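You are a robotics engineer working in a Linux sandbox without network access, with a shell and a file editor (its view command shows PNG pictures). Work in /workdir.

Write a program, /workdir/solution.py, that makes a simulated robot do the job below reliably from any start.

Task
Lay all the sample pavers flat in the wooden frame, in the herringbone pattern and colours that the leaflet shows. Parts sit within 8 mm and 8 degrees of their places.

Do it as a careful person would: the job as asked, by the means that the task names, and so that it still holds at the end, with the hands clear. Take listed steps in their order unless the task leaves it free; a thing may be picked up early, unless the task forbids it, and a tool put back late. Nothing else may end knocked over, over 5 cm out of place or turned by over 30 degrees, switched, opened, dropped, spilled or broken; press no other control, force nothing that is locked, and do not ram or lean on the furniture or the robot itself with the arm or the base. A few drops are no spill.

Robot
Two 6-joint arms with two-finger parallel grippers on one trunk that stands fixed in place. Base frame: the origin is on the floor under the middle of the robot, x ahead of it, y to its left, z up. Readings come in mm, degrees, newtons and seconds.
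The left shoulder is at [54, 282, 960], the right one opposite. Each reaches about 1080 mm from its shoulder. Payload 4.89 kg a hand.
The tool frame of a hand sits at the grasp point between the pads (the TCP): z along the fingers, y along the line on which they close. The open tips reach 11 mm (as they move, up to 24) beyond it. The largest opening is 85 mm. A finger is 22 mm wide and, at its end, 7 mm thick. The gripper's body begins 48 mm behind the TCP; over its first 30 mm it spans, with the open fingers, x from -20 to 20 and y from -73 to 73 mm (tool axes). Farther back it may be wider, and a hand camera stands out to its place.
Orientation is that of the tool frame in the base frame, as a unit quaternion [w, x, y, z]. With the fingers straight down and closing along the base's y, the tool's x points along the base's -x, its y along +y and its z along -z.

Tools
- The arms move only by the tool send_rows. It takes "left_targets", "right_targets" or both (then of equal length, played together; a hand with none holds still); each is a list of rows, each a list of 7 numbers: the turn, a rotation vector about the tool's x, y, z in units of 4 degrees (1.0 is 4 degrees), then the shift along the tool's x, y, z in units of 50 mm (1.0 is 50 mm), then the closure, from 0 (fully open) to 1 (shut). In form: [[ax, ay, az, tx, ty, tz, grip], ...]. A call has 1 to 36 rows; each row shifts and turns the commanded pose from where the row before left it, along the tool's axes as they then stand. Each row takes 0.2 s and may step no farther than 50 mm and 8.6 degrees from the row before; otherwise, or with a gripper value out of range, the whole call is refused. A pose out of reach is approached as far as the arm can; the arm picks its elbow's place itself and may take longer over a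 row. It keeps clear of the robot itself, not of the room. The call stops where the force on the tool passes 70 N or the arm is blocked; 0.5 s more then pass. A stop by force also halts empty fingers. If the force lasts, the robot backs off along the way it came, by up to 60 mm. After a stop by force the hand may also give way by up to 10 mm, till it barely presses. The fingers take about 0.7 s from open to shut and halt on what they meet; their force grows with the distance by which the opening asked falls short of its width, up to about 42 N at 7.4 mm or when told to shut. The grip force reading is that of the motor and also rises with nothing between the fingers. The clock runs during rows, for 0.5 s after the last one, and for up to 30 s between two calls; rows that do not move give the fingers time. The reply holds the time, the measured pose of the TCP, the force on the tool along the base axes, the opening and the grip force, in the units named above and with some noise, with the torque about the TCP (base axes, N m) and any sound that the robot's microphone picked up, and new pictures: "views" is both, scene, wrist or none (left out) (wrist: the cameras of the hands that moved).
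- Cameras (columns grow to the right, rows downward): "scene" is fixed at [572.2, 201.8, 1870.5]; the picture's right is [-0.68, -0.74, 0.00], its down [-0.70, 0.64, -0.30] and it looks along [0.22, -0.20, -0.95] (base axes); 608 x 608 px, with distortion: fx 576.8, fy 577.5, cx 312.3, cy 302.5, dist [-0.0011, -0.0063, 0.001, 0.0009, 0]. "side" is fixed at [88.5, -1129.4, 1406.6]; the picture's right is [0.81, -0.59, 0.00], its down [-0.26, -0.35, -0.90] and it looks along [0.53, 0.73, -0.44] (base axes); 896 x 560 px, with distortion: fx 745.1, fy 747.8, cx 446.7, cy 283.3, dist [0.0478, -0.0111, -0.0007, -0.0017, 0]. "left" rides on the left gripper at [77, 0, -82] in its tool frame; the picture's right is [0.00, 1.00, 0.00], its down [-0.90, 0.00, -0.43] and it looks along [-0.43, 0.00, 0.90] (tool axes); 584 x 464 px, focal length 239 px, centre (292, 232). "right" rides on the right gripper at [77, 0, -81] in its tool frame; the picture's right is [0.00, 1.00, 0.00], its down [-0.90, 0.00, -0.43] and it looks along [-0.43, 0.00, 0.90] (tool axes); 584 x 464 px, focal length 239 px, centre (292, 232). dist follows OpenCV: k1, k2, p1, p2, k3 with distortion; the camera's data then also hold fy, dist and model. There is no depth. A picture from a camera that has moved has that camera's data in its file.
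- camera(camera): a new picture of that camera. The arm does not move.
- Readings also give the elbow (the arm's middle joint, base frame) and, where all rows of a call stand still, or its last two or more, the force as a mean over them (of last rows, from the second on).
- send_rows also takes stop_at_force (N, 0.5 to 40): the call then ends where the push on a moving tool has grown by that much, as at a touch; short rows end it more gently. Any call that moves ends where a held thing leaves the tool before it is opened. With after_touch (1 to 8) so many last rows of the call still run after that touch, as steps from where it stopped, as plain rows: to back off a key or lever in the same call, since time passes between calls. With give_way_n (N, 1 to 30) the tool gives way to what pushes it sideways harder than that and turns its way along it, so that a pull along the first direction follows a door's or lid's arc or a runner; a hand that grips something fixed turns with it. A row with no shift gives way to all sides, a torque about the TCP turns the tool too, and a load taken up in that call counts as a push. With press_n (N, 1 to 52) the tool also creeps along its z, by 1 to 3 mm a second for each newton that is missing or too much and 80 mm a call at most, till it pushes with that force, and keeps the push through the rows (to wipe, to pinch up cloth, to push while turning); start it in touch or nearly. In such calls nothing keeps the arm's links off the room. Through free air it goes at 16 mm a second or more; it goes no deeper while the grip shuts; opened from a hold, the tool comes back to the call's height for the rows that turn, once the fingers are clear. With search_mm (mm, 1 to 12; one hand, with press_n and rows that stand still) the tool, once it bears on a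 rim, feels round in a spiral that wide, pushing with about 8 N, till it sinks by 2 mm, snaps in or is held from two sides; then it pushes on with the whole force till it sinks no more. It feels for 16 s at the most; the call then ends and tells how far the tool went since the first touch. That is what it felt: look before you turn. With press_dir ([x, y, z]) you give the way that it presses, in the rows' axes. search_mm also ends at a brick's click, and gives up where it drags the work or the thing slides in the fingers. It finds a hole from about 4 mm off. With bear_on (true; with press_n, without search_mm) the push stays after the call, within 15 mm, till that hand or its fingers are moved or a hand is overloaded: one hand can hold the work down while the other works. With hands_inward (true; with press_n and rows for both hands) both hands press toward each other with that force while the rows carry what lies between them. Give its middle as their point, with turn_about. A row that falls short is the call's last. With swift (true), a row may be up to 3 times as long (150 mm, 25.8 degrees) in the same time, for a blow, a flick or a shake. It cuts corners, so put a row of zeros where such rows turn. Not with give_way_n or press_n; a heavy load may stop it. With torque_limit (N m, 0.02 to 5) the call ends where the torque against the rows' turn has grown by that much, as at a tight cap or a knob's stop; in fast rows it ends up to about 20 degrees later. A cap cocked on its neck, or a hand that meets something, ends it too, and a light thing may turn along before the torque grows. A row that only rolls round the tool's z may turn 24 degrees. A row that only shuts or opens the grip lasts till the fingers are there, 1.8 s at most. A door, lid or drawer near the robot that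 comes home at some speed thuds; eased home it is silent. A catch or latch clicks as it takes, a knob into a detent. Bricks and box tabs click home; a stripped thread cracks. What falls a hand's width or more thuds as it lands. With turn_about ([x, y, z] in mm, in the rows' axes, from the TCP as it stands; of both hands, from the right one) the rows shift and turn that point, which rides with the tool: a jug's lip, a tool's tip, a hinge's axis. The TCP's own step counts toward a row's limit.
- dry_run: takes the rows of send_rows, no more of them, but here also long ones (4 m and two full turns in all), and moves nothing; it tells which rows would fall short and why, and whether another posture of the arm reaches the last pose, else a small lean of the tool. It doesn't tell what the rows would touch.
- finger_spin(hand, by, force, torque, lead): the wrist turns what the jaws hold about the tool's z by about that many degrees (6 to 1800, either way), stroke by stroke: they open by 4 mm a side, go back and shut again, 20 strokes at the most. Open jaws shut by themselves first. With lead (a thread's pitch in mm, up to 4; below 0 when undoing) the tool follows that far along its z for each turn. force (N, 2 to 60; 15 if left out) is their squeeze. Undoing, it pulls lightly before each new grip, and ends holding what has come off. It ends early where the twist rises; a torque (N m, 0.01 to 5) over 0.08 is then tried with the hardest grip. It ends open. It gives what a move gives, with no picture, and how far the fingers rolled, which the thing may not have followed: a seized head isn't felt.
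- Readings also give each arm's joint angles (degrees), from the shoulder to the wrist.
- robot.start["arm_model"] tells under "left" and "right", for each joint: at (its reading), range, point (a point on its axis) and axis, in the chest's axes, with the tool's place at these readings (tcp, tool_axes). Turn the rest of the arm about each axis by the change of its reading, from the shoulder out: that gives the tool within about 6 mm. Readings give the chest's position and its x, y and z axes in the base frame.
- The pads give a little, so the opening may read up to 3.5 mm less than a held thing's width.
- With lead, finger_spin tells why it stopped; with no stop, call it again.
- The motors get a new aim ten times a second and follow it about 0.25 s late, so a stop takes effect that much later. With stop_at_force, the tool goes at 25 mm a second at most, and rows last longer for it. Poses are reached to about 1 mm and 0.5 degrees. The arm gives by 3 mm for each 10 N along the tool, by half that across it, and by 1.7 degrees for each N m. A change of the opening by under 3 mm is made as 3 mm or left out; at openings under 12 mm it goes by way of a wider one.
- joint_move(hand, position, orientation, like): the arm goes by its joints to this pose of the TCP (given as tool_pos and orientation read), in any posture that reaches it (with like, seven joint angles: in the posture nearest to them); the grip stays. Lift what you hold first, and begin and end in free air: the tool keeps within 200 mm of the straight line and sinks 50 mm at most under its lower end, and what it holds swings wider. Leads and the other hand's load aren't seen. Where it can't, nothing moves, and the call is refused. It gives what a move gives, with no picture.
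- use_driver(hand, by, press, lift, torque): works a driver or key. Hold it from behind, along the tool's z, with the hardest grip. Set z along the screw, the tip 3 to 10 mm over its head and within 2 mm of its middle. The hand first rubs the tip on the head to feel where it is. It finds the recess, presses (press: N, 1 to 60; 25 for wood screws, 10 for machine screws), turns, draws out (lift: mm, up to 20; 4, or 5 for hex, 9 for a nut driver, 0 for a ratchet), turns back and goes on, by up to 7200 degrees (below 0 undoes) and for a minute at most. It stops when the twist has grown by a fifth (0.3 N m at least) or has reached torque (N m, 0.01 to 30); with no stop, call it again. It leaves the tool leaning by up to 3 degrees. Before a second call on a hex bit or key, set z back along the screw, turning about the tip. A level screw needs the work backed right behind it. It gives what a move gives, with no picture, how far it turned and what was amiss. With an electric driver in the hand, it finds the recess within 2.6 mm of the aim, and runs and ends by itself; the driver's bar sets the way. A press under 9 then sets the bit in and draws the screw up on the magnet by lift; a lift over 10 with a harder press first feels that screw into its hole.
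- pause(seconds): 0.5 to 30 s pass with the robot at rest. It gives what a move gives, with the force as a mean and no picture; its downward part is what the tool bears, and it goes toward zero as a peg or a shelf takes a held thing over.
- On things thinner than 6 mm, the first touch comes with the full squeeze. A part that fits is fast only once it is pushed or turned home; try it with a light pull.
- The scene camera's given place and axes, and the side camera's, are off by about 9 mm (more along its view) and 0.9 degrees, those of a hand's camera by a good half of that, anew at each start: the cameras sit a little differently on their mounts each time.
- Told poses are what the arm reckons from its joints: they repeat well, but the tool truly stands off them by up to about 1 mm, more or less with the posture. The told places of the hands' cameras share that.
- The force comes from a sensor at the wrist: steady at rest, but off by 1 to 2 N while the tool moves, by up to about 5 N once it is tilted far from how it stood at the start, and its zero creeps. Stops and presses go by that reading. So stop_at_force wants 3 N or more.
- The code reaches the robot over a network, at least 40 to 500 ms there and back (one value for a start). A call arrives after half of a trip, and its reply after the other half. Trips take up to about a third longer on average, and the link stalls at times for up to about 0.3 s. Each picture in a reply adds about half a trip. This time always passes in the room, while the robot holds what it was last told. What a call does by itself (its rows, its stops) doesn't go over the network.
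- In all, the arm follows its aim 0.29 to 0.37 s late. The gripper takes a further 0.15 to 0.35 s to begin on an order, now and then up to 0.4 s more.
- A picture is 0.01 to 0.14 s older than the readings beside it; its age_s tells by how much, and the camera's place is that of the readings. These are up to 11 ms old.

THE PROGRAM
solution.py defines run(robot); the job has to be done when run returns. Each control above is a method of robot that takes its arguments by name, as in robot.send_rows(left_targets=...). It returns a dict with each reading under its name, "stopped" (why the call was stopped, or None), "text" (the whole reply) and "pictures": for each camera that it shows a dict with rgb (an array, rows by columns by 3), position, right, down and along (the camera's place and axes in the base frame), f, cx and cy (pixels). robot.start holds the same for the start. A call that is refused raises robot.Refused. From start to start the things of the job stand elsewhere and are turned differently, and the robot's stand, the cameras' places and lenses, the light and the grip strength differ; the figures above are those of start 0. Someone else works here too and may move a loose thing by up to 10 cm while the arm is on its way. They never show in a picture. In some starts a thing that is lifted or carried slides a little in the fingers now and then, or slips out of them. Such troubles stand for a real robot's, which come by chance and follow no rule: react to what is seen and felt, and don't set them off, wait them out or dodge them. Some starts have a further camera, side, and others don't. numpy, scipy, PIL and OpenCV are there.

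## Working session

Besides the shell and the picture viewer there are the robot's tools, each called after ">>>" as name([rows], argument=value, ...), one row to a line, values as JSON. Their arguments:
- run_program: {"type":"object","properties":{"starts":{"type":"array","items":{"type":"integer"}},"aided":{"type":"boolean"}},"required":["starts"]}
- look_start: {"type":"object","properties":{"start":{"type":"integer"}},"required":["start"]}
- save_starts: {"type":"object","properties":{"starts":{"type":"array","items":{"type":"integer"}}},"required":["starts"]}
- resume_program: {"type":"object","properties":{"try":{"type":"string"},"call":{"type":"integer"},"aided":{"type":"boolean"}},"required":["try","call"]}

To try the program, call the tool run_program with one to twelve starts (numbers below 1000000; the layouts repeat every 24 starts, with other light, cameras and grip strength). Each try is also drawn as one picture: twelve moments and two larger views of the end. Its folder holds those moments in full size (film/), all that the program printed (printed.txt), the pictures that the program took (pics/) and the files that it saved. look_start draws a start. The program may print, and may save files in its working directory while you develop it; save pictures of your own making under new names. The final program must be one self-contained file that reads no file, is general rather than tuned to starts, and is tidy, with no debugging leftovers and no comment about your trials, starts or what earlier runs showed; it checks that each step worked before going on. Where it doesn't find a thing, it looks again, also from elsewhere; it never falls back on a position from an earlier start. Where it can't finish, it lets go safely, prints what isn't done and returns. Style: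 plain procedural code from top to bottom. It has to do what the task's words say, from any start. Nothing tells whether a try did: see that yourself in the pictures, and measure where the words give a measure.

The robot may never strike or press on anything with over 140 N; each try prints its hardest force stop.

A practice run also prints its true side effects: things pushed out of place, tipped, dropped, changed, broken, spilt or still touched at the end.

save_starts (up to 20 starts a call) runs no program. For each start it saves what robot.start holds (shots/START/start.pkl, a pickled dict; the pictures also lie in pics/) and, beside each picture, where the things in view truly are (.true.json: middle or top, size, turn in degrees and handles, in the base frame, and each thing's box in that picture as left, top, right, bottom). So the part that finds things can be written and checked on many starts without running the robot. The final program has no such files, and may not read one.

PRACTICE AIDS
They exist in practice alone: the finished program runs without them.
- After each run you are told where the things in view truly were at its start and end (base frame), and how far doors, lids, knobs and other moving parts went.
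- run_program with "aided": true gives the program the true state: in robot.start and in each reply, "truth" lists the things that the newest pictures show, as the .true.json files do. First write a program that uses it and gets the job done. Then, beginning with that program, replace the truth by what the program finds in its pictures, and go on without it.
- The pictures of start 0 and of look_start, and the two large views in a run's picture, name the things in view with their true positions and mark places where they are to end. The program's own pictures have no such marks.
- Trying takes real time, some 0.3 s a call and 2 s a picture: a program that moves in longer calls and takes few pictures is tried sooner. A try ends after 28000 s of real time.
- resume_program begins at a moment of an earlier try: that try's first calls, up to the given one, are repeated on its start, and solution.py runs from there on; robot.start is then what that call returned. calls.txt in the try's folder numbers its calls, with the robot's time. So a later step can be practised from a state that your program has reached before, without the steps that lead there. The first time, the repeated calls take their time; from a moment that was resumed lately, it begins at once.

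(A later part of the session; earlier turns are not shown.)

```bash
cd /workdir; cat dev/p5_world.py dev/dbg.py
```

```text
# ---------------------------------------------------------------- what is where

class Stuck(Exception):
    """The job cannot be carried on."""


def laid_pavers(job):
    return [make_paver(PATTERN[slot][0], job.frame @ pose) for slot, pose in job.laid.items()]


def fixtures(job):
    """The frame with its bed, and the leaflet."""
    bed = make_box(job.frame @ make_pose([0, 0, -BED_HEIGHT]), [*FRAME_INNER, BED_HEIGHT], "sand")
    return rails_of(job.frame) + [bed] + ([] if job.leaflet is None else leaflet_boxes(job.leaflet))


def things(job, but=None):
    return fixtures(job) + laid_pavers(job) + [paver for paver in job.loose if paver is not but]


def table_height(job):
    return job.frame[2, 3] - BED_HEIGHT


def clearance(points, boxes):
    """The least distance of points from boxes; the leaflet is given a wider berth."""
    low, high = points.min(0), points.max(0)
    least = 60.0
    for box in boxes:
        extent = np.abs(box.pose[:3, :3]) @ box.half + least + 10
        if (box.pose[:3, 3] + extent > low).all() and (box.pose[:3, 3] - extent < high).all():
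            least = min(least, distance_to(box, points).min() - (10 if box.colour == "white" else 0))
    return least


def hand_clearance(job, pose, opening, boxes):
    points = apply(pose, hand_points(opening))
    return min(clearance(points, boxes), points[:, 2].min() - table_height(job))


def rim_points(paver):
    return apply(paver.pose, edge_samples(paver.half, (paver.half // 2.5).astype(int))[0])


def on_table(job, points, margin):
    return all(cv2.pointPolygonTest(job.outline, (float(x), float(y)), True) >= margin for x, y, _ in points)


def table_hull(view):
    """The corners, in pixels, of the part of the table that a view shows."""
    green = cv2.morphologyEx(np.uint8(view.labels == LABEL["table"]), cv2.MORPH_OPEN, np.ones((5, 5)))
    patches = patches_of(green, 2500 if view.arm is None else 300)
    if not patches:
        return np.zeros((0, 2), np.int32)
    return cv2.convexHull(np.argwhere(np.any(patches, axis=0))[:, ::-1].astype(np.int32))[:, 0]


def look(job, arm=None):
    """A new view from an arm's camera, or from the scene camera."""
    name = "scene" if arm is None else arm.name
    view = raw_view(job.robot.camera(camera=name)["pictures"][name])
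    view.arm = arm
    view.pose = shifted(view.told, np.zeros(3) if arm is None else arm.offset) @ twist(job.camera_error[name])
    if name not in job.table_colour:
        job.table_colour[name] = table_colour(view, job.frame)
    label_view(view, job.table_colour[name])
    if arm is not None:
        view.tool = arm.pose
        for part in gripper_parts(arm.width):
            view.labels[outline_mask(view, apply(arm.pose, part), 2 if arm.calibrated else 18)] = LABEL["hidden"]
    return view


def pavers_in(job, view):
    """The pavers that a view shows lying on the table."""
    level = table_height(job)
    known = fixtures(job) + laid_pavers(job)
    unclear = np.any([outline_mask(view, corners_of(box), 2) for box in known], axis=0) | (view.labels == LABEL["hidden"])
    hull = table_hull(view)
    if len(hull) == 0:
        return []
    off_table = cv2.fillConvexPoly(np.ones(unclear.shape, np.uint8), hull, 0) > 0
    found = []
    for colour, half in HALF_SIZE.items():
        blind = unclear | off_table if colour == "grey" else unclear
        mask = cv2.morphologyEx(np.uint8((view.labels == LABEL[colour]) & ~blind), cv2.MORPH_OPEN, np.ones((4, 4))) > 0
        patch_image = cv2.GaussianBlur(np.float32(np.where(blind, 0.5, view.labels == LABEL[colour])), (0, 0), 1.0)
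        patches = patches_of(mask, 100)
        while patches:
            patch = patches.pop()
            middle = back_project(view, middle_of(patch), level + THICK / 2)
            grain = np.linalg.norm(middle - view.pose[:3, 3]) / view.focal[0]
            if grain > 3.2 or patch.sum() * grain ** 2 < 1.6 * half[0] * half[1] or not on_table(job, [middle], -40):
                continue
            around = np.arange(-5, 6) * half[0] / 7
            poses = level_poses(middle + grid(around, around, [0]), np.arange(0, 90 if colour == "grey" else 180, 10))
            pose = poses[match(view, patch_image, half, poses, 5).argmax()]
            around = np.arange(-2, 3) * 1.5
            poses = level_poses(pose[:3, 3] + grid(around, around, [0]), yaw_of(pose) + around * 2)
            scores = match(view, patch_image, half, poses, 3)
            if scores.max() < 0.45:
                continue
            paver = make_paver(colour, poses[scores.argmax()])
            paver.grain, paver.score = grain, scores.max()
            found.append(paver)
            rest = patch & ~outline_mask(view, corners_of(paver), 3)
            if rest.sum() < 0.8 * patch.sum():
                patches += patches_of(rest, 100)
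    for paver in found:
        others = known + [other for other in found if other is not paver]
        reach = max(2.0, 3 / paver.grain)
        paver.pose, paver.share, paver.count = fit([view], [paver], others, [4, 4, 0, 0, 0, 6], (reach, 2, 1.5))
        paver.view = view
    return found


def overlap(first, second):
    return min(distance_to(first, second.pose[:3, 3]), distance_to(second, first.pose[:3, 3])) < 10


def note_pavers(job, view):
    """Bring the list of loose pavers up to date with a view."""
    found = pavers_in(job, view)
    kept = []
    for paver in job.loose:
        again = [other for other in found if overlap(paver, other)]
        if again:
            same = again[0].colour == paver.colour and np.linalg.norm(again[0].pose[:3, 3] - paver.pose[:3, 3]) < 3 + 3 * again[0].grain
            if same and again[0].grain > max(1.5 * paver.grain, 1.2):
                found = [other for other in found if other is not again[0]]
                kept.append(paver)
        else:
            labels = labels_at(view, apply(paver.pose, grid(*np.linspace(-0.6, 0.6, 4) * paver.half[:, None])))
            if np.mean(labels == LABEL["table"]) < 0.5:
                kept.append(paver)
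    job.loose = kept + found


def note_frame(job, view, held=()):
    """Follow the frame in a view. Returns whether it is where it was."""
    others = laid_pavers(job) + job.loose + list(held)
    frame, share, count = fit_frame([view], job.frame, others, [0.3, 0.3, 0.1, 0, 0, 0.05], (3, 1.5))
    report('frame', share, count, untwist(inverse(job.frame) @ frame))
    return share > 0.5 or count < 30


def note_laid(job, view, slots):
    """Measure how laid pavers lie. Returns the slots whose pavers the view confirms."""
    confirmed = []
    for slot in slots:
        paver = make_paver(PATTERN[slot][0], job.frame @ job.laid[slot])
        others = fixtures(job) + [other for number, other in zip(job.laid, laid_pavers(job)) if number != slot]
        pose, share, count = fit([view], [paver], others, [1.5, 1.5, 0, 0, 0, 2], (4, 2, 1.5), creases=True)
        report('laid', slot, share, count, untwist(inverse(job.frame @ slot_pose(slot)) @ pose))
        confirmed.append(slot)
    return confirmed


# ---------------------------------------------------------------- getting about

def travel(job, arm, goal, opening=None, rest=0):
    """Go to a pose over all things and round the leaflet. Returns why the arm was stopped, or None."""
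    opening = arm.opening if opening is None else opening
    boxes = things(job)
    if arm.held is None:
        points, gap = hand_points(opening), 25.0
    else:
        points, gap = np.vstack([hand_points(40.0), rim_points(arm.held)]), 12.0
    top = max(corners_of(box)[:, 2].max() for box in boxes if box.colour != "white")
    top = max(top, job.frame[2, 3] + THICK)

    def over(pose):
        pose = shifted(pose, [0, 0, max(0.0, top + gap - apply(pose, points)[:, 2].min())])
        for _ in range(10):
            if posture(arm, pose)[0] < 2:
                pose = shifted(pose, unit((arm.base - pose[:3, 3]) * [1, 1, 0]) * 3)
        return pose

    start, end = over(arm.aim), over(goal)
    leaflet = [box for box in boxes if box.colour == "white"]
    best = None
    for back_first, back_last in sorted(itertools.product((0, 80, 200), repeat=2), key=sum):
        route = [start, shifted(start, [-back_first, 0, 0]), shifted(end, [-back_last, 0, 0]), end, goal]
        route = [pose for pose, last in zip(route, [arm.aim] + route) if pose is goal or np.abs(pose - last).max() > 1e-6]
        path = path_through(arm, route, 20.0)
        room = min(min(clearance(apply(pose, points), leaflet), posture(arm, pose)[0] + 1) for pose in path)
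        if best is None or room > best[0]:
            best = room, route
        if room > 0:
            break
    return move(job, arm, best[1], opening, rest=rest)


def park(job, arm):
    if not arm.parked:
        home = tool_pose([380, 620 * arm.side, arm.base[2] + 40], 30 * arm.side)
        if job.frame is None:
            move(job, arm, [shifted(arm.aim, [0, 0, max(0.0, home[2, 3] - arm.aim[2, 3])]), home])
        else:
            travel(job, arm, home)
        arm.parked = True


def bring(job, arm, goal, opening=None, rest=0):
    """Send the other arm aside, then travel."""
    for other in job.arms:
        if other is not arm:
            park(job, other)
    arm.parked = False
    return travel(job, arm, goal, opening, rest)


# ---------------------------------------------------------------- the survey

def calibrate(job, arm, first):
    """Find how a hand's camera truly sits, from views of the frame all round.

    The first arm also fixes where the frame is; the second one's readings get an offset to agree with that."""
    views = []
    for aside, ahead, height, yaw, lean in ((40, -10, 190, 0, (0, 0)), (110, -20, 90, 90, (0, 0)),
                                            (60, -70, 130, -170, (0, 0)), (60, -20, 110, -90, (0, 0)),
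                                            (60, 30, 120, 0, (0, -25)), (120, -40, 110, 0, (-20, 0))):
        place = job.frame[:3, 3] + [ahead, aside * arm.side, height]
        pose = tool_pose(place, yaw * arm.side, (lean[0] * arm.side, lean[1]))
        while not reachable(arm, pose) or hand_clearance(job, pose, WIDE, things(job)) < 15:
            pose = shifted(pose, [-10, 0, 0])
            if pose[0, 3] < WORK_LOW[0]:
                raise Stuck("the frame is out of reach")
        bring(job, arm, pose, WIDE, rest=2)
        views.append(look(job, arm))

    def settle(values):
        for view in views:
            view.pose = shifted(view.told, np.zeros(3) if first else values[6:9]) @ twist(values[:6])
        return shifted(start, values[6:9]) @ make_pose([0, 0, 0], values[9]) if first else start

    start = job.frame
    if first:
        start = fit_frame(views[:1], start, [], [20, 20, 20, 0, 0, 3], (20, 14, 8, 4))[0]
    values = np.zeros(10)
    for reach in (12, 8, 5, 3, 2, 1.5):
        frame = settle(values)
        rails = rails_of(frame)
        bed = make_box(frame @ make_pose([0, 0, -BED_HEIGHT]), [*(FRAME_INNER + 1), BED_HEIGHT])
        traces = [(trace(view, rail, [bed] + [other for other in rails if other is not rail], reach), inverse(frame) @ rail.pose)
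                  for view in views for rail in rails]
        traces = [(seen, mount) for seen, mount in traces if len(seen.points)]

        def residuals(trial):
            pose = settle(trial)
            return np.concatenate([edge_errors(seen, pose @ mount) for seen, mount in traces])

        values = solve(residuals, [5, 5, 5, 0.6, 0.6, 0.6] + ([10, 10, 10, 2] if first else [2, 2, 2, 0]), 0.2 * reach, values, 3)
    share = np.mean(np.concatenate([seen.found for seen, _ in traces]) & (np.abs(residuals(values)) < 0.8))
    report('calibrated', arm.name, values, share, np.median(np.abs(residuals(values))))
    if share < 0.6:
        return False
    job.frame = settle(values)
    job.camera_error[arm.name], arm.calibrated = values[:6], True
    if not first:
        arm.offset = values[6:9]
        arm.pose, arm.aim = shifted(arm.pose, arm.offset), shifted(arm.aim, arm.offset)
    return True


def survey(job):
    for arm in job.arms:
        park(job, arm)
    scene = look(job)
    job.frame = find_frame(scene, WORK_HEIGHT)
    if job.frame is None:
        raise Stuck("the frame is not found")
    job.leaflet = find_leaflet(scene, table_height(job))
    for arm in job.arms:
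        if not calibrate(job, arm, arm is job.arms[0]):
            raise Stuck("the frame cannot be measured")
    seen = fit_frame([scene], find_frame(scene, table_height(job)), [], [10, 10, 10, 1, 1, 2], (3, 2))[0]
    job.camera_error["scene"] = untwist(inverse(scene.told) @ job.frame @ inverse(seen) @ scene.pose)
    scene.pose = scene.told @ twist(job.camera_error["scene"])
    job.leaflet = find_leaflet(scene, table_height(job))
    job.outline = cv2.convexHull(np.float32(back_project(scene, table_hull(scene), table_height(job))[:, :2]))
    note_pavers(job, scene)
    report('survey', job.frame[:3, 3], yaw_of(job.frame), job.camera_error['scene'], len(job.loose))


# ---- development logging
import pickle as _pk, time as _tm, traceback as _tb, copy as _cp
np.set_printoptions(precision=2, suppress=True, linewidth=220)
_LOG = []; _J = {}
def report(*a):
    print('[%d]' % _J.get('n', 0), *[round(float(x), 2) if isinstance(x, (float, np.floating)) else x for x in a])
class _Spy:
    def __init__(s, r): s._r = r; s.start = r.start; s.Refused = r.Refused
    def __getattr__(s, n):
        def f(**k):
            r = getattr(s._r, n)(**k); _J['n'] = _J.get('n', 0) + 1; _J['truth'] = r.get('truth', _J.get('truth')); _J['t'] = r.get('time', _J.get('t'))
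            if n == 'camera': _J['pic'] = r['pictures'][k['camera']]
            if r.get('stopped') and 'as much as was asked' not in r['stopped']: report('STOPPED', r['stopped'][:200])
            for line in r['text'].split('\n'):
                if any(w in line for w in ('sound', 'thud', 'heard', 'short')): report('TEXT', line[:200])
            return r
        return f
_look = look
def look(job, arm=None):
    v = _look(job, arm)
    st = {k: _cp.deepcopy(x) for k, x in vars(job).items() if k not in ('robot', 'view', 'loose')}
    st['loose'] = [Record(**{k: _cp.deepcopy(x) if k != 'view' else None for k, x in vars(p).items()}) for p in job.loose]
    pic = dict(_J['pic']); pic['rgb'] = cv2.imencode('.png', np.ascontiguousarray(pic['rgb']))[1]
    _LOG.append(dict(n=_J['n'], who=_tb.extract_stack()[-2].name, arm=arm and arm.name, pic=pic, job=st, truth=_J.get('truth')))
    return v
_run = run
def run(robot):
    t = _tm.time(); c = _tm.process_time()
    try: _run(_Spy(robot))
    finally:
        _pk.dump(_LOG, open('log.pkl', 'wb')); print('real %.0f cpu %.0f robot %.0f' % (_tm.time() - t, _tm.process_time() - c, _J.get('t') or 0))
```

```bash
cd /workdir; cat dev/p6_act.py
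```

```text
# ---------------------------------------------------------------- planning

GRIP_DEPTH = 9.0        # how far down a paver's sides the fingertips go
LOOK_HEIGHT = 55.0      # of the hand over a grip, for the close look


def turns_of(colour):
    """The turns that leave a paver looking the same."""
    return (0, 90, 180, 270) if colour == "grey" else (0, 180)


def grip_mount():
    """A held paver's pose in the tool's axes."""
    return inverse(tool_pose([0, 0, THICK / 2 - GRIP_DEPTH + tip_reach(40)], 0))


def grip_for(job, arm, paver, boxes, spare=6.0, room=2.5):
    """The tool pose with which an arm best takes a paver by its upper edge, or None."""
    options = []
    for turn in turns_of(paver.colour):
        pose = paver.pose @ make_pose([0, 0, 0], turn) @ inverse(grip_mount())
        if reachable(arm, pose, spare):
            free = hand_clearance(job, pose, READY, boxes)
            if free >= room:
                options.append((abs(posture(arm, pose)[2]) - 20 * min(free, 8), turn, pose))
    return min(options)[2] if options else None


def setting_poses(job, arm, target, colour, mount):
    """The tool poses with which an arm can set a held paver down at a target."""
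    leaflet = [box for box in fixtures(job) if box.colour == "white"]
    poses = [target @ make_pose([0, 0, 0], turn) @ inverse(mount) for turn in turns_of(colour)]
    poses = [pose for pose in poses if reachable(arm, pose) and reachable(arm, shifted(pose, [0, 0, 40]), 2)
             and hand_clearance(job, pose, READY, leaflet) > 0]
    return sorted(poses, key=lambda pose: abs(posture(arm, pose)[2]))


def arms_for(job, slot):
    return [arm for arm in job.arms
            if setting_poses(job, arm, job.frame @ slot_pose(slot), PATTERN[slot][0], grip_mount())]


def pressing_pose(job, arm, places, boxes):
    """A tool pose, as little leaned as will do, with which shut fingertips can press on all the given places."""
    heading = np.arctan2(*(places[0] - arm.base)[1::-1])
    for lean in range(0, 50, 5):
        for roll in (0, 40, -40, 155, -155, 90, -90, 130, -130):
            pose = tool_pose([0, 0, 0], np.degrees(heading) + 8 * arm.side + roll, lean * np.array([np.sin(heading), -np.cos(heading)]))
            pads = apply(pose, grid([-11, 11], [-7.5, 7.5], [tip_reach(SHUT)]))
            lowest = pads[pads[:, 2] < pads[:, 2].min() + 0.5].mean(0)
            poses = [shifted(pose, place - lowest) for place in places]
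            if all(reachable(arm, trial, 8) and hand_clearance(job, shifted(trial, [0, 0, 6]), SHUT, boxes) > 3 for trial in poses):
                return poses[0]
    return None


def drag_for(job, paver, wanted):
    """The shortest straight slide after which a paver can be gripped, best by a wanted arm: arm, tool pose, shift."""
    boxes = things(job, but=paver)
    rim = rim_points(paver)
    room = min(clearance(rim, boxes) - 0.5, 6.0)
    options = []
    for angle in np.radians(np.arange(0, 360, 10)):
        for length in range(10, 330, 10):
            shift = length * np.array([np.cos(angle), np.sin(angle), 0])
            moved = make_paver(paver.colour, shifted(paver.pose, shift))
            if clearance(rim + shift, boxes) < room or not on_table(job, corners_of(moved), 5) \
                    or options and length > min(options, key=lambda option: option[0])[0] + 60:
                break
            able = [arm for arm in job.arms if grip_for(job, arm, moved, boxes, 18.0, 7.0) is not None]
            if able:
                useful = any(arm is other for arm in able for other in wanted)
                options.append((length + (0 if useful else 200), shift))
                if useful:
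                    break
    top = paver.pose[:3, 3] + [0, 0, THICK / 2]
    for _, shift in sorted(options, key=lambda option: option[0])[:8]:
        for arm in sorted(job.arms, key=lambda arm: np.linalg.norm(top - arm.base)):
            pose = pressing_pose(job, arm, top + np.outer(np.linspace(0, 1, 5), shift), boxes)
            if pose is not None:
                return arm, pose, shift
    return None


def free_place(job, arm, takers):
    """A tool pose that sets the held paver on a free part of the table, where one of the takers can grip it."""
    boxes = things(job)
    level = table_height(job) + THICK / 2
    spots = grid(np.arange(WORK_LOW[0], WORK_HIGH[0], 12.0), np.arange(WORK_LOW[1], WORK_HIGH[1], 12.0), [level])
    spots = spots[np.min([distance_to(box, spots) for box in boxes], axis=0) > 36]
    spots = spots[np.any([np.linalg.norm((spots - taker.base)[:, :2], axis=1) < 910 for taker in takers], axis=0)]
    spots = spots[np.linalg.norm((spots - arm.base)[:, :2], axis=1) < 910]
    for room in (25.0, 16.0):
        for spot in spots[np.argsort(np.linalg.norm(spots - arm.pose[:3, 3], axis=1))]:
            for yaw in (90, 0, 45, 135):
                paver = make_paver(arm.held.colour, make_pose(spot, yaw))
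                if on_table(job, corners_of(paver), room) and clearance(rim_points(paver), boxes) > room \
                        and any(grip_for(job, taker, paver, boxes, 14.0, 6.0) is not None for taker in takers):
                    for pose in setting_poses(job, arm, paver.pose, paver.colour, arm.held.pose):
                        if hand_clearance(job, pose, READY, boxes) > 4:
                            return pose
    return None


def next_plan(job, slot):
    """What to do next for a slot: which paver, which arm, its tool pose, and the shift if it is to be slid."""
    colour = PATTERN[slot][0]
    pavers = [paver for paver in job.loose if paver.colour == colour]
    slots = [number for number in range(slot, len(PATTERN)) if PATTERN[number][0] == colour and number not in job.laid]
    if not pavers:
        return None
    layers = [arms_for(job, number) for number in slots]
    grips = [{arm.name: grip_for(job, arm, paver, things(job, but=paver)) for arm in job.arms} for paver in pavers]
    costs = np.zeros((len(pavers), len(slots)))
    for (i, paver), (j, arms) in itertools.product(enumerate(pavers), enumerate(layers)):
        nearest = min(job.arms, key=lambda arm: np.linalg.norm(paver.pose[:3, 3] - arm.base))
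        if not any(grips[i][arm.name] is not None for arm in arms):
            grippable = any(grip is not None for grip in grips[i].values())
            costs[i, j] = 3.0 if grippable or all(arm is not nearest for arm in arms) else 0.3 * (j == 0)
        if j == 0:
            costs[i, j] += np.linalg.norm(paver.pose[:3, 3] - job.frame[:3, 3]) / 5000 - 0.2 * (paver.view is job.view) - 100

    def total(i):
        rest = np.delete(np.delete(costs, i, 0), 0, 1)
        return costs[i, 0] + rest[linear_sum_assignment(rest)].sum()

    for i in sorted(range(len(pavers)), key=total):
        able = [arm for arm in job.arms if grips[i][arm.name] is not None]
        if able:
            arm = min(able, key=lambda arm: (all(arm is not other for other in layers[0]), arm.parked))
            return Record(paver=pavers[i], arm=arm, pose=grips[i][arm.name], shift=None)
        drag = drag_for(job, pavers[i], layers[0])
        if drag is not None:
            return Record(paver=pavers[i], arm=drag[0], pose=drag[1], shift=drag[2])
    return None


# ---------------------------------------------------------------- handling

def holding(arm):
    return 34 < arm.width < 46


def look_closely(job, plan):
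    """Look at the plan's paver from just above it."""
    arm, pose = plan.arm, shifted(plan.pose, [0, 0, LOOK_HEIGHT])
    while not reachable(arm, pose, 2) and posture(arm, pose)[0] < 2:
        pose = shifted(pose, unit((arm.base - pose[:3, 3]) * [1, 1, 0]) * 3)
    bring(job, arm, pose, WIDE, rest=2)
    job.view = look(job, arm)
    note_pavers(job, job.view)


def slide(job, plan):
    """Press lightly on a paver's top with shut fingers and draw it along the table."""
    arm = plan.arm
    bring(job, arm, shifted(plan.pose, [0, 0, 8]), SHUT, rest=2)
    if feel_down(job, arm, shifted(plan.pose, [0, 0, -6]), 4.0):
        down = (arm.aim[:3, :3].T @ [0, 0, -1]).tolist()
        move(job, arm, [shifted(arm.aim, plan.shift)], stride=8.0, press_n=6, press_dir=down)
        plan.paver.pose = shifted(plan.paver.pose, plan.shift)
    move(job, arm, [shifted(arm.aim, [0, 0, 25])])


def measure_held(job, arm, view):
    """Measure how the paver lies in the fingers."""
    paver = make_paver(arm.held.colour, view.tool @ arm.held.pose)
    pose, share, count = fit([view], [paver], [], [3, 0.5, 1, 0.3, 1, 0.5], (6, 3, 1.5), creases=True)
    report('held', share, count, untwist(inverse(paver.pose) @ pose))
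    if share > 0.6:
        arm.held.pose = inverse(view.tool) @ pose
    return share > 0.6


def pick(job, plan):
    """Take a paver by its upper edge and lift it. Returns whether it is held."""
    arm = plan.arm
    move(job, arm, [shifted(plan.pose, [0, 0, GRIP_DEPTH + 14])], READY, rest=1)
    if feel_down(job, arm, plan.pose):
        move(job, arm, [shifted(arm.aim, [0, 0, 30])])
        return False
    set_opening(job, arm, SHUT)
    if not holding(arm):
        set_opening(job, arm, READY)
        move(job, arm, [shifted(arm.aim, [0, 0, 30])])
        return False
    job.loose = [paver for paver in job.loose if paver is not plan.paver]
    mount = grip_mount()
    mount[[0, 2], 3] = apply(inverse(arm.pose), plan.paver.pose[:3, 3])[[0, 2]]
    arm.held = make_paver(plan.paver.colour, mount)
    move(job, arm, [shifted(arm.aim, [0, 0, THICK + BED_HEIGHT + 12])], rest=2)
    if holding(arm):
        measure_held(job, arm, look(job, arm))
    return still_held(job, arm)


def still_held(job, arm):
    if not holding(arm):
        report('LOST', arm.pose[:3, 3])
        arm.held = None
        job.lost = arm.pose[:3, 3]
    return arm.held is not None


def put_aside(job, arm, takers):
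    pose = free_place(job, arm, takers)
    if pose is None:
        raise Stuck("there is no free place on the table")
    bring(job, arm, shifted(pose, [0, 0, 12]))
    if not still_held(job, arm):
        return
    feel_down(job, arm, shifted(pose, [0, 0, -6]), 4.0)
    paver = make_paver(arm.held.colour, make_pose(pose[:3, 3] * [1, 1, 0] + [0, 0, table_height(job) + THICK / 2], yaw_of(pose)))
    paver.grain, paver.view = 3.0, None
    job.loose.append(paver)
    let_go(job, arm, READY)
    move(job, arm, [shifted(arm.aim, [0, 0, 30])])


def let_go(job, arm, opening):
    set_opening(job, arm, opening)
    arm.held = None


def lay(job, arm, slot):
    """Lower the held paver into its slot and let it go. Returns whether it was let go there."""
    colour = arm.held.colour
    target = job.frame @ slot_pose(slot)
    pose = setting_poses(job, arm, target, colour, arm.held.pose)[0]
    turn = inverse(target) @ pose @ arm.held.pose
    bring(job, arm, shifted(pose, [0, 0, THICK + 6]), rest=2)
    if not still_held(job, arm):
        return False
    view = look(job, arm)
    measure_held(job, arm, view)
    note_frame(job, view, [make_paver(colour, view.tool @ arm.held.pose)])
    pose = target @ turn @ inverse(arm.held.pose)
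    move(job, arm, [shifted(pose, [0, 0, THICK + 4])], rest=1)
    height = next(height for height in np.arange(0.5, THICK, 0.5)
                  if min(hand_clearance(job, shifted(pose, [0, 0, height]), opening, things(job)) for opening in (40.0, RELEASE)) >= 2)
    if feel_down(job, arm, shifted(pose, [0, 0, height])):
        report('TOUCH', slot, arm.pose[2, 3] - pose[2, 3], height)
        if arm.pose[2, 3] - pose[2, 3] > height + 2:
            move(job, arm, [shifted(pose, [0, 0, THICK + 6])])
            return False
    released = inverse(job.frame) @ arm.pose @ arm.held.pose @ inverse(turn)
    report('release', slot, height, untwist(inverse(slot_pose(slot)) @ released))
    let_go(job, arm, RELEASE)
    job.laid[slot] = make_pose([*released[:2, 3], THICK / 2], yaw_of(released))
    move(job, arm, [shifted(arm.aim, [0, 0, 10])])
    travel(job, arm, shifted(pose, [0, 0, 55]), WIDE, rest=3)
    job.view = look(job, arm)
    note_frame(job, job.view)
    note_laid(job, job.view, [slot])
    return True


# ---------------------------------------------------------------- the job

def new_job(robot):
    start = robot.start
    arms = [Record(name=name, side=side, base=np.add(start["chest position"], start["arm_model"][name]["point"][0]),
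                   offset=np.zeros(3), opening=WIDE, readings=1, held=None, parked=False, calibrated=False)
            for name, side in (("right", -1), ("left", 1))]
    job = Record(robot=robot, arms=arms, frame=None, leaflet=None, outline=None, loose=[], laid={}, view=None, lost=None,
                 table_colour={}, camera_error={name: np.zeros(6) for name in ("left", "right", "scene")})
    take_readings(job, start)
    for arm in arms:
        arm.aim = arm.pose
    return job


def work(job):
    survey(job)
    for _ in range(150):
        slot = next((slot for slot in range(len(PATTERN)) if slot not in job.laid), None)
        if slot is None:
            return
        plan = next_plan(job, slot)
        if plan is None:
            raise Stuck("no paver")
        arm = plan.arm
        if job.view is None or plan.paver.view is not job.view or job.view.arm is not arm or plan.paver.grain > 1.0 \
                or np.linalg.norm((plan.pose - arm.aim)[:2, 3]) > 40 or np.abs(plan.pose - arm.aim)[:3, :3].max() > 0.5:
            look_closely(job, plan)
            continue
        job.view = None
        report('plan', slot, arm.name, plan.paver.colour, plan.paver.pose[:3, 3], yaw_of(plan.paver.pose), plan.paver.score, plan.paver.share, plan.shift)
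        if plan.shift is not None:
            slide(job, plan)
        elif pick(job, plan):
            layers = arms_for(job, slot)
            if any(arm is other for other in layers):
                for _ in range(3):
                    if arm.held is None or lay(job, arm, slot):
                        break
            if arm.held is not None:
                put_aside(job, arm, layers)
        if job.lost is not None:
            raise Stuck("lost")


def run(robot):
    job = new_job(robot)
    try:
        work(job)
    except Stuck as reason:
        print("Not done:", reason)
    for arm in job.arms:
        park(job, arm)
```

```bash
cd /workdir; ls runs runs/006_start0; ls runs/006_start0/pics | wc -l; head -c 9000 runs/006_start0/printed.txt
```

```text
runs:
003_start0
004_start0
005_start0
006_start0

runs/006_start0:
calls.txt
film
film.png
log.pkl
pics
printed.txt
solution.py
352
[15] calibrated right [ 0.1   1.98  5.27  0.1   0.03  0.3   3.86  0.91 -4.09 -0.26] 0.9 0.18
[28] calibrated left [ 0.97 -5.57  5.77 -0.09 -0.49  0.25  1.42 -0.1  -0.26  0.  ] 0.84 0.22
[28] survey [795.85 -49.98 748.57] -90.05 [ -8.79 -33.48  -8.62  -1.65   0.34   0.12] 19
[30] plan 0 left grey [637.65  84.45 750.57] 38.06 1.0 0.68 None
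[35] held 0.75 63 [ 0.55 -0.21 -0.56  0.05  1.56 -0.08]
[37] held 0.65 63 [-0.45  0.45  0.49 -0.08  1.1   0.18]
[37] frame 0.96 96 [-0.28  0.13  0.02  0.    0.    0.04]
[39] release 0 4.5 [ 0.27  0.24  4.27  0.09 -0.02 -0.08]
[43] frame 0.92 142 [-0.06  0.07  0.02  0.    0.    0.04]
[43] laid 0 0.89 81 [ 0.21 -0.13  0.    0.    0.   -0.6 ]
[45] plan 1 left beige [ 644.35 -220.02  750.57] 95.93 1.0 0.86 None
[50] held 0.98 98 [ 0.5  -0.06 -0.36 -0.34 -0.71  0.02]
[52] held 0.97 98 [-0.11  0.14 -0.83 -0.19 -0.65 -0.09]
[52] frame 0.95 115 [-0.36  0.36  0.01  0.    0.    0.01]
[54] release 1 10.0 [-0.61  0.31  9.5  -0.18  0.37 -0.02]
[58] frame 0.92 145 [-0.31  0.51 -0.01  0.    0.    0.02]
[58] laid 1 0.83 109 [-1.77  0.1   0.    0.    0.   -2.72]
[60] plan 2 left beige [939.83 178.23 750.57] 128.74 1.0 0.9 None
[65] held 0.98 98 [ 0.93 -0.21 -0.95  0.05 -0.98  0.07]
[67] held 0.88 97 [-0.24  0.08  1.36 -0.13 -1.15 -0.24]
[67] frame 0.86 160 [-0.    0.39  0.1   0.    0.    0.03]
[69] release 2 12.5 [ 0.33  0.   12.01 -0.3  -0.08  0.23]
[73] frame 0.85 199 [ 0.14  0.34 -0.04  0.    0.    0.01]
[73] laid 2 0.7 111 [-0.11  0.19  0.    0.    0.   -1.09]
[76] plan 3 right red [ 767.25 -288.36  750.57] 3.91 1.0 0.78 None
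[81] held 0.98 98 [ 0.52  0.16 -1.11  0.11 -0.72 -0.04]
[83] held 0.9 98 [-0.89 -0.64 -0.37 -0.04 -0.65 -0.23]
[83] frame 0.99 100 [ 0.07 -0.    0.21  0.    0.    0.01]
[85] TOUCH 3 18.64 10.0
[88] held 0.89 98 [ 0.1   0.02 -0.05 -0.12 -0.16  0.16]
[88] frame 0.95 98 [ 0.12 -0.08  0.05  0.    0.    0.02]
[90] TOUCH 3 18.5 10.0
[93] held 0.9 99 [-0.11  0.06  0.08 -0.09 -0.05 -0.08]
[93] frame 0.97 99 [ 0.09 -0.05  0.12  0.    0.    0.02]
[95] release 3 10.5 [-0.07  0.27 10.57  0.29  0.12  0.02]
[99] frame 0.96 154 [ 0.1  -0.18 -0.06  0.    0.   -0.02]
[99] laid 3 0.66 109 [-0.6   0.29  0.    0.    0.    0.28]
[102] plan 4 left red [722.4  221.89 750.57] 103.88 1.0 0.92 None
[107] held 0.99 99 [ 0.59 -0.49 -0.85 -0.37 -0.98 -0.11]
[109] held 0.86 99 [-0.15  0.29 -0.47  0.18 -0.19  0.11]
[109] frame 0.95 192 [ 0.14  0.06 -0.13  0.    0.   -0.  ]
[111] TOUCH 4 19.37 9.0
[114] held 0.85 97 [-0.15 -0.31  0.46  0.01 -0.16  0.02]
[114] frame 0.96 192 [-0.03  0.2   0.1   0.    0.    0.03]
[116] TOUCH 4 19.53 9.5
[119] held 0.87 98 [ 0.19  0.2  -0.31 -0.13 -0.01 -0.11]
[119] frame 0.95 192 [ 0.2  -0.03  0.08  0.    0.    0.01]
[121] TOUCH 4 18.92 9.0
[128] plan 4 left red [641.88  38.72 750.57] 90.05 1.0 0.84 None
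[133] held 1.0 98 [ 0.91 -0.08 -1.09 -0.17 -0.74 -0.07]
[135] held 0.86 97 [-0.24 -0.26 -0.44 -0.19 -0.46  0.02]
[135] frame 0.96 192 [ 0.06  0.1  -0.03  0.    0.    0.02]
[137] TOUCH 4 18.67 9.5
[140] held 0.86 98 [ 0.18  0.1   0.05  0.25 -0.17 -0.02]
[140] frame 0.96 192 [0.19 0.07 0.06 0.   0.   0.02]
[142] TOUCH 4 19.03 9.5
[145] held 0.82 98 [-0.14 -0.11  0.24  0.12  0.06  0.1 ]
[145] frame 0.94 192 [-0.07  0.19  0.22  0.    0.    0.02]
[147] TOUCH 4 18.97 10.0
[154] plan 4 left red [642.56  38.62 750.57] 89.73 1.0 0.81 None
[159] held 0.99 99 [ 0.99 -0.01 -1.04 -0.22 -0.36  0.15]
[161] held 0.82 97 [-0.05 -0.31 -0.33 -0.16 -0.55 -0.05]
[161] frame 0.95 191 [0.1  0.06 0.22 0.   0.   0.02]
[163] TOUCH 4 19.43 10.0
[166] held 0.84 99 [ 0.05  0.18  0.01  0.1  -0.04  0.07]
[166] frame 0.95 192 [ 0.22  0.45 -0.04  0.    0.    0.02]
[168] TOUCH 4 19.03 9.5
[171] held 0.88 98 [-0.18 -0.36 -0.03 -0.14 -0.13  0.03]
[171] frame 0.96 192 [-0.1   0.06  0.06  0.    0.    0.03]
[173] TOUCH 4 19.3 9.5
[180] plan 4 left red [642.75  37.   750.57] 90.01 1.0 0.85 None
[185] held 0.95 99 [ 0.36 -0.19 -1.1  -0.19 -0.71  0.07]
[187] held 0.85 97 [-0.28 -0.17 -0.22 -0.19 -0.58  0.02]
[187] frame 0.96 193 [-0.07  0.08  0.18  0.    0.   -0.  ]
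[189] TOUCH 4 18.79 9.5
[192] held 0.84 97 [ 0.25  0.04  0.07  0.02 -0.09  0.05]
[192] frame 0.95 193 [0.08 0.24 0.09 0.   0.   0.02]
[194] TOUCH 4 19.06 9.5
[197] held 0.86 97 [ 0.16  0.01  0.13 -0.05 -0.09 -0.06]
[197] frame 0.94 192 [0.02 0.23 0.11 0.   0.   0.02]
[199] TOUCH 4 19.09 10.0
[206] plan 4 left red [641.8   37.97 750.57] 90.35 1.0 0.84 None
[211] held 1.0 98 [ 0.59 -0.16 -1.12 -0.19 -0.68 -0.12]
[213] held 0.89 98 [ 0.01 -0.36 -0.39  0.   -0.66  0.07]
[213] frame 0.94 194 [-0.13  0.04 -0.04  0.    0.    0.02]
[215] TOUCH 4 19.07 9.5
[218] held 0.86 99 [ 0.2   0.45  0.13  0.29 -0.1  -0.02]
[218] frame 0.93 191 [0.03 0.15 0.17 0.   0.   0.01]
[220] TOUCH 4 18.8 9.5
[223] held 0.82 99 [-0.11 -0.01 -0.02  0.19  0.21  0.01]
[223] frame 0.95 192 [0.01 0.18 0.05 0.   0.   0.01]
[225] TOUCH 4 19.17 10.0
[232] plan 4 left red [642.54  38.35 750.57] 90.16 1.0 0.86 None
[237] held 0.97 97 [ 0.37 -0.51 -0.98  0.09 -0.94 -0.1 ]
[239] held 0.85 98 [-0.1   0.3  -0.36 -0.15 -0.42  0.06]
[239] frame 0.95 192 [0.17 0.15 0.03 0.   0.   0.03]
[241] TOUCH 4 18.75 9.0
[244] held 0.85 98 [ 0.04 -0.09  0.15 -0.11 -0.08 -0.01]
[244] frame 0.95 192 [-0.01  0.09  0.19  0.    0.    0.02]
[246] TOUCH 4 18.61 9.5
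[249] held 0.85 98 [-0.24  0.06 -0.15 -0.07  0.05 -0.1 ]
[249] frame 0.95 192 [0.14 0.21 0.04 0.   0.   0.  ]
[251] TOUCH 4 19.06 9.5
[258] plan 4 left red [641.74  37.56 750.57] 90.67 1.0 0.74 None
[263] held 0.95 97 [ 0.4  -0.41 -1.23 -0.27 -0.5   0.04]
[265] held 0.87 97 [ 0.21  0.03 -0.07 -0.09 -0.68  0.09]
[265] frame 0.95 193 [0.08 0.24 0.08 0.   0.   0.03]
[267] TOUCH 4 18.9 10.0
[270] held 0.88 97 [-0.23  0.11  0.21  0.04  0.01 -0.05]
[270] frame 0.95 193 [-0.09  0.2   0.08  0.    0.    0.03]
[272] TOUCH 4 19.0 10.5
[275] held 0.88 98 [ 0.52 -0.07 -0.33 -0.06 -0.07 -0.01]
[275] frame 0.95 192 [ 0.27  0.19 -0.02  0.    0.    0.01]
[277] release 4 10.0 [-0.52 -0.47  9.67  0.12  0.05 -0.37]
[281] frame 0.91 243 [0.13 0.07 0.1  0.   0.   0.04]
[281] laid 4 0.65 81 [-1.95 -0.72  0.    0.    0.   -0.78]
[283] plan 5 left grey [789.35 169.35 750.57] 7.26 0.85 0.68 None
[288] held 0.72 64 [ 1.24 -0.32 -0.75 -0.05  2.08 -0.26]
[290] held 0.97 63 [-0.22  0.51 -0.64  0.06 -2.61 -0.04]
[290] frame 0.96 120 [-0.43  0.02  0.06  0.    0.    0.05]
[292] release 5 9.5 [ 0.03  0.13  9.31  0.08 -0.23 -0.24]
[296] frame 0.97 153 [-0.39  0.02  0.06  0.    0.    0.01]
[296] laid 5 0.85 81 [ 1.14  1.38  0.    0.    0.   -1.31]
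[298] plan 6 left grey [621.21 159.3  750.57] 85.08 1.0 0.85 None
[303] held 0.84 63 [ 0.81 -0.07 -1.17  0.15 -1.26 -0.27]
[305] held 0.95 63 [ 0.12  0.28 -0.3   0.06 -0.13 -0.2 ]
[305] frame 0.85 313 [-0.58  0.66  0.07  0.    0.    0.03]
[307] release 6 10.0 [ 0.31  0.23 10.21  0.13 -0.02  0.03]
[311] frame 0.93 329 [-0.08  0.69  0.03  0.    0.    0.  ]
[311] laid 6 0.72 64 [-1.55  0.06  0.    0.    0.    0.03]
[313] plan 7 left red [744.54 362.87 750.57] 99.9 1.0 0.81 None
[318] held 0.99 97 [ 0.38 -0.66 -1.33 -0.28 -1.16 -0.  ]
[320] held 0.86 98 [ 0.42  0.21  0.1  -0.15 -0.07 -0.1 ]
[320] frame 0.75 111 [ 0.   -0.13 -0.03  0.    0.    0.03]
[322] release 7 9.5 [ 0.3  -0.1  10.26 -0.11 -0.26 -0.21]
[326] frame 0.9 197 [ 0.23  0.13 -0.08  0.    0.    0.04]
[326] laid 7 0.56 87 [-0.77  1.32  0.    0.    0.    0.83]
[329] plan 8 right red [ 935.25 -323.09  750.57] 57.66 1.0 0.85 None
[334] held 0.98 99 [ 0.71 -0.36 -1.38 -0.21 -0.85  0.19]
[336] held 0.89 98 [-0.61 -0.05  0.3   0.08 -0.22  0.43]
[336] frame 0.93 97 [ 0.   -0.46 -0.44  0.    0.    0.02]
[338] release 8 10.5 [-0.05 -0.65 10.4  -0.03  0.25 -0.14]
[342] frame 0.83 184 [-0.73 -0.62 -0.23  0.    0.    0.02]
[342] laid 8 0.72 109 [-0.06 -0.93  0.    0.    0.   -0.46]
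[345] plan 9 left beige [845.21 280.4  750.57] 67.63 1.0 0.89 None
[350] held 0.9 96 [ 0.72  0.22 -1.01  0.05 -0.65 -0.01]
[352] held 0.96 96 [-0.22  0.15  0.14 -0.21 -0.1  -0.2 ]
[352] frame 0.93 357 [-0.41  0.4   0.27  0.    0.    0.03]
[354] release 9 10.5 [ 0.59  0.32 10.51 -0.04 -0.3  -0.05]
[358] frame 0.91 384 [-0.13  0.59  0.25  0.    0.    0.01]
[358] laid 9 0.81 93 [-0.41 -1.    0.    0.    0.   -0.4 ]
[361] plan 10 right beige [ 661.9  -439.75  750.57] 119.78 1.0 0.9 None
[366] held 0.91 97 [-0.22  0.42 -0.27 -0.01 -0.59 -0.01]
[368] held 0.79 97 [ 0.46 -0.13 -0.41  0.14 -0.13  0.09]
[368] frame 0.93 194 [ 0.18  0.03  0.16  0.    0.   -0.  ]
[370] release 10 10.0 [-0.04 -0.43  9.63  0.02  0.43 -0.1 ]
[374] frame 0.95 245 [ 0.18  0.09  0.03  0.    0.   -0.02]
[374] laid 10 0.78 109 [ 0.56 -0.49  0.    0.    0.   -1.45]
[376] plan 11 right beige [ 957.31 -474.16  750.57] 21.29 1.0 0.92 None
[381] held 0.97 98 [ 0.09 -0.17 -0.6   0.03 -0.71 -0.03]
[383] held 0.83 98 [ 0.03  0.34 -0.66  0.23 -0.54  0.12]
[383] frame 0.93 104 [ 0.06 -0.23 -0.01  0.    0.   -0.03]
[385] release 11 10.0 [ 0.18  0.33 10.04  0.26  0.12  0.25]
[389] frame 0.91 144 [ 0.41 -0.24 -0.14  0.    0.    0.01]
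[389] laid 11 0.77 109 [-0.59 -0.53  0.    0.    0.   -0
```

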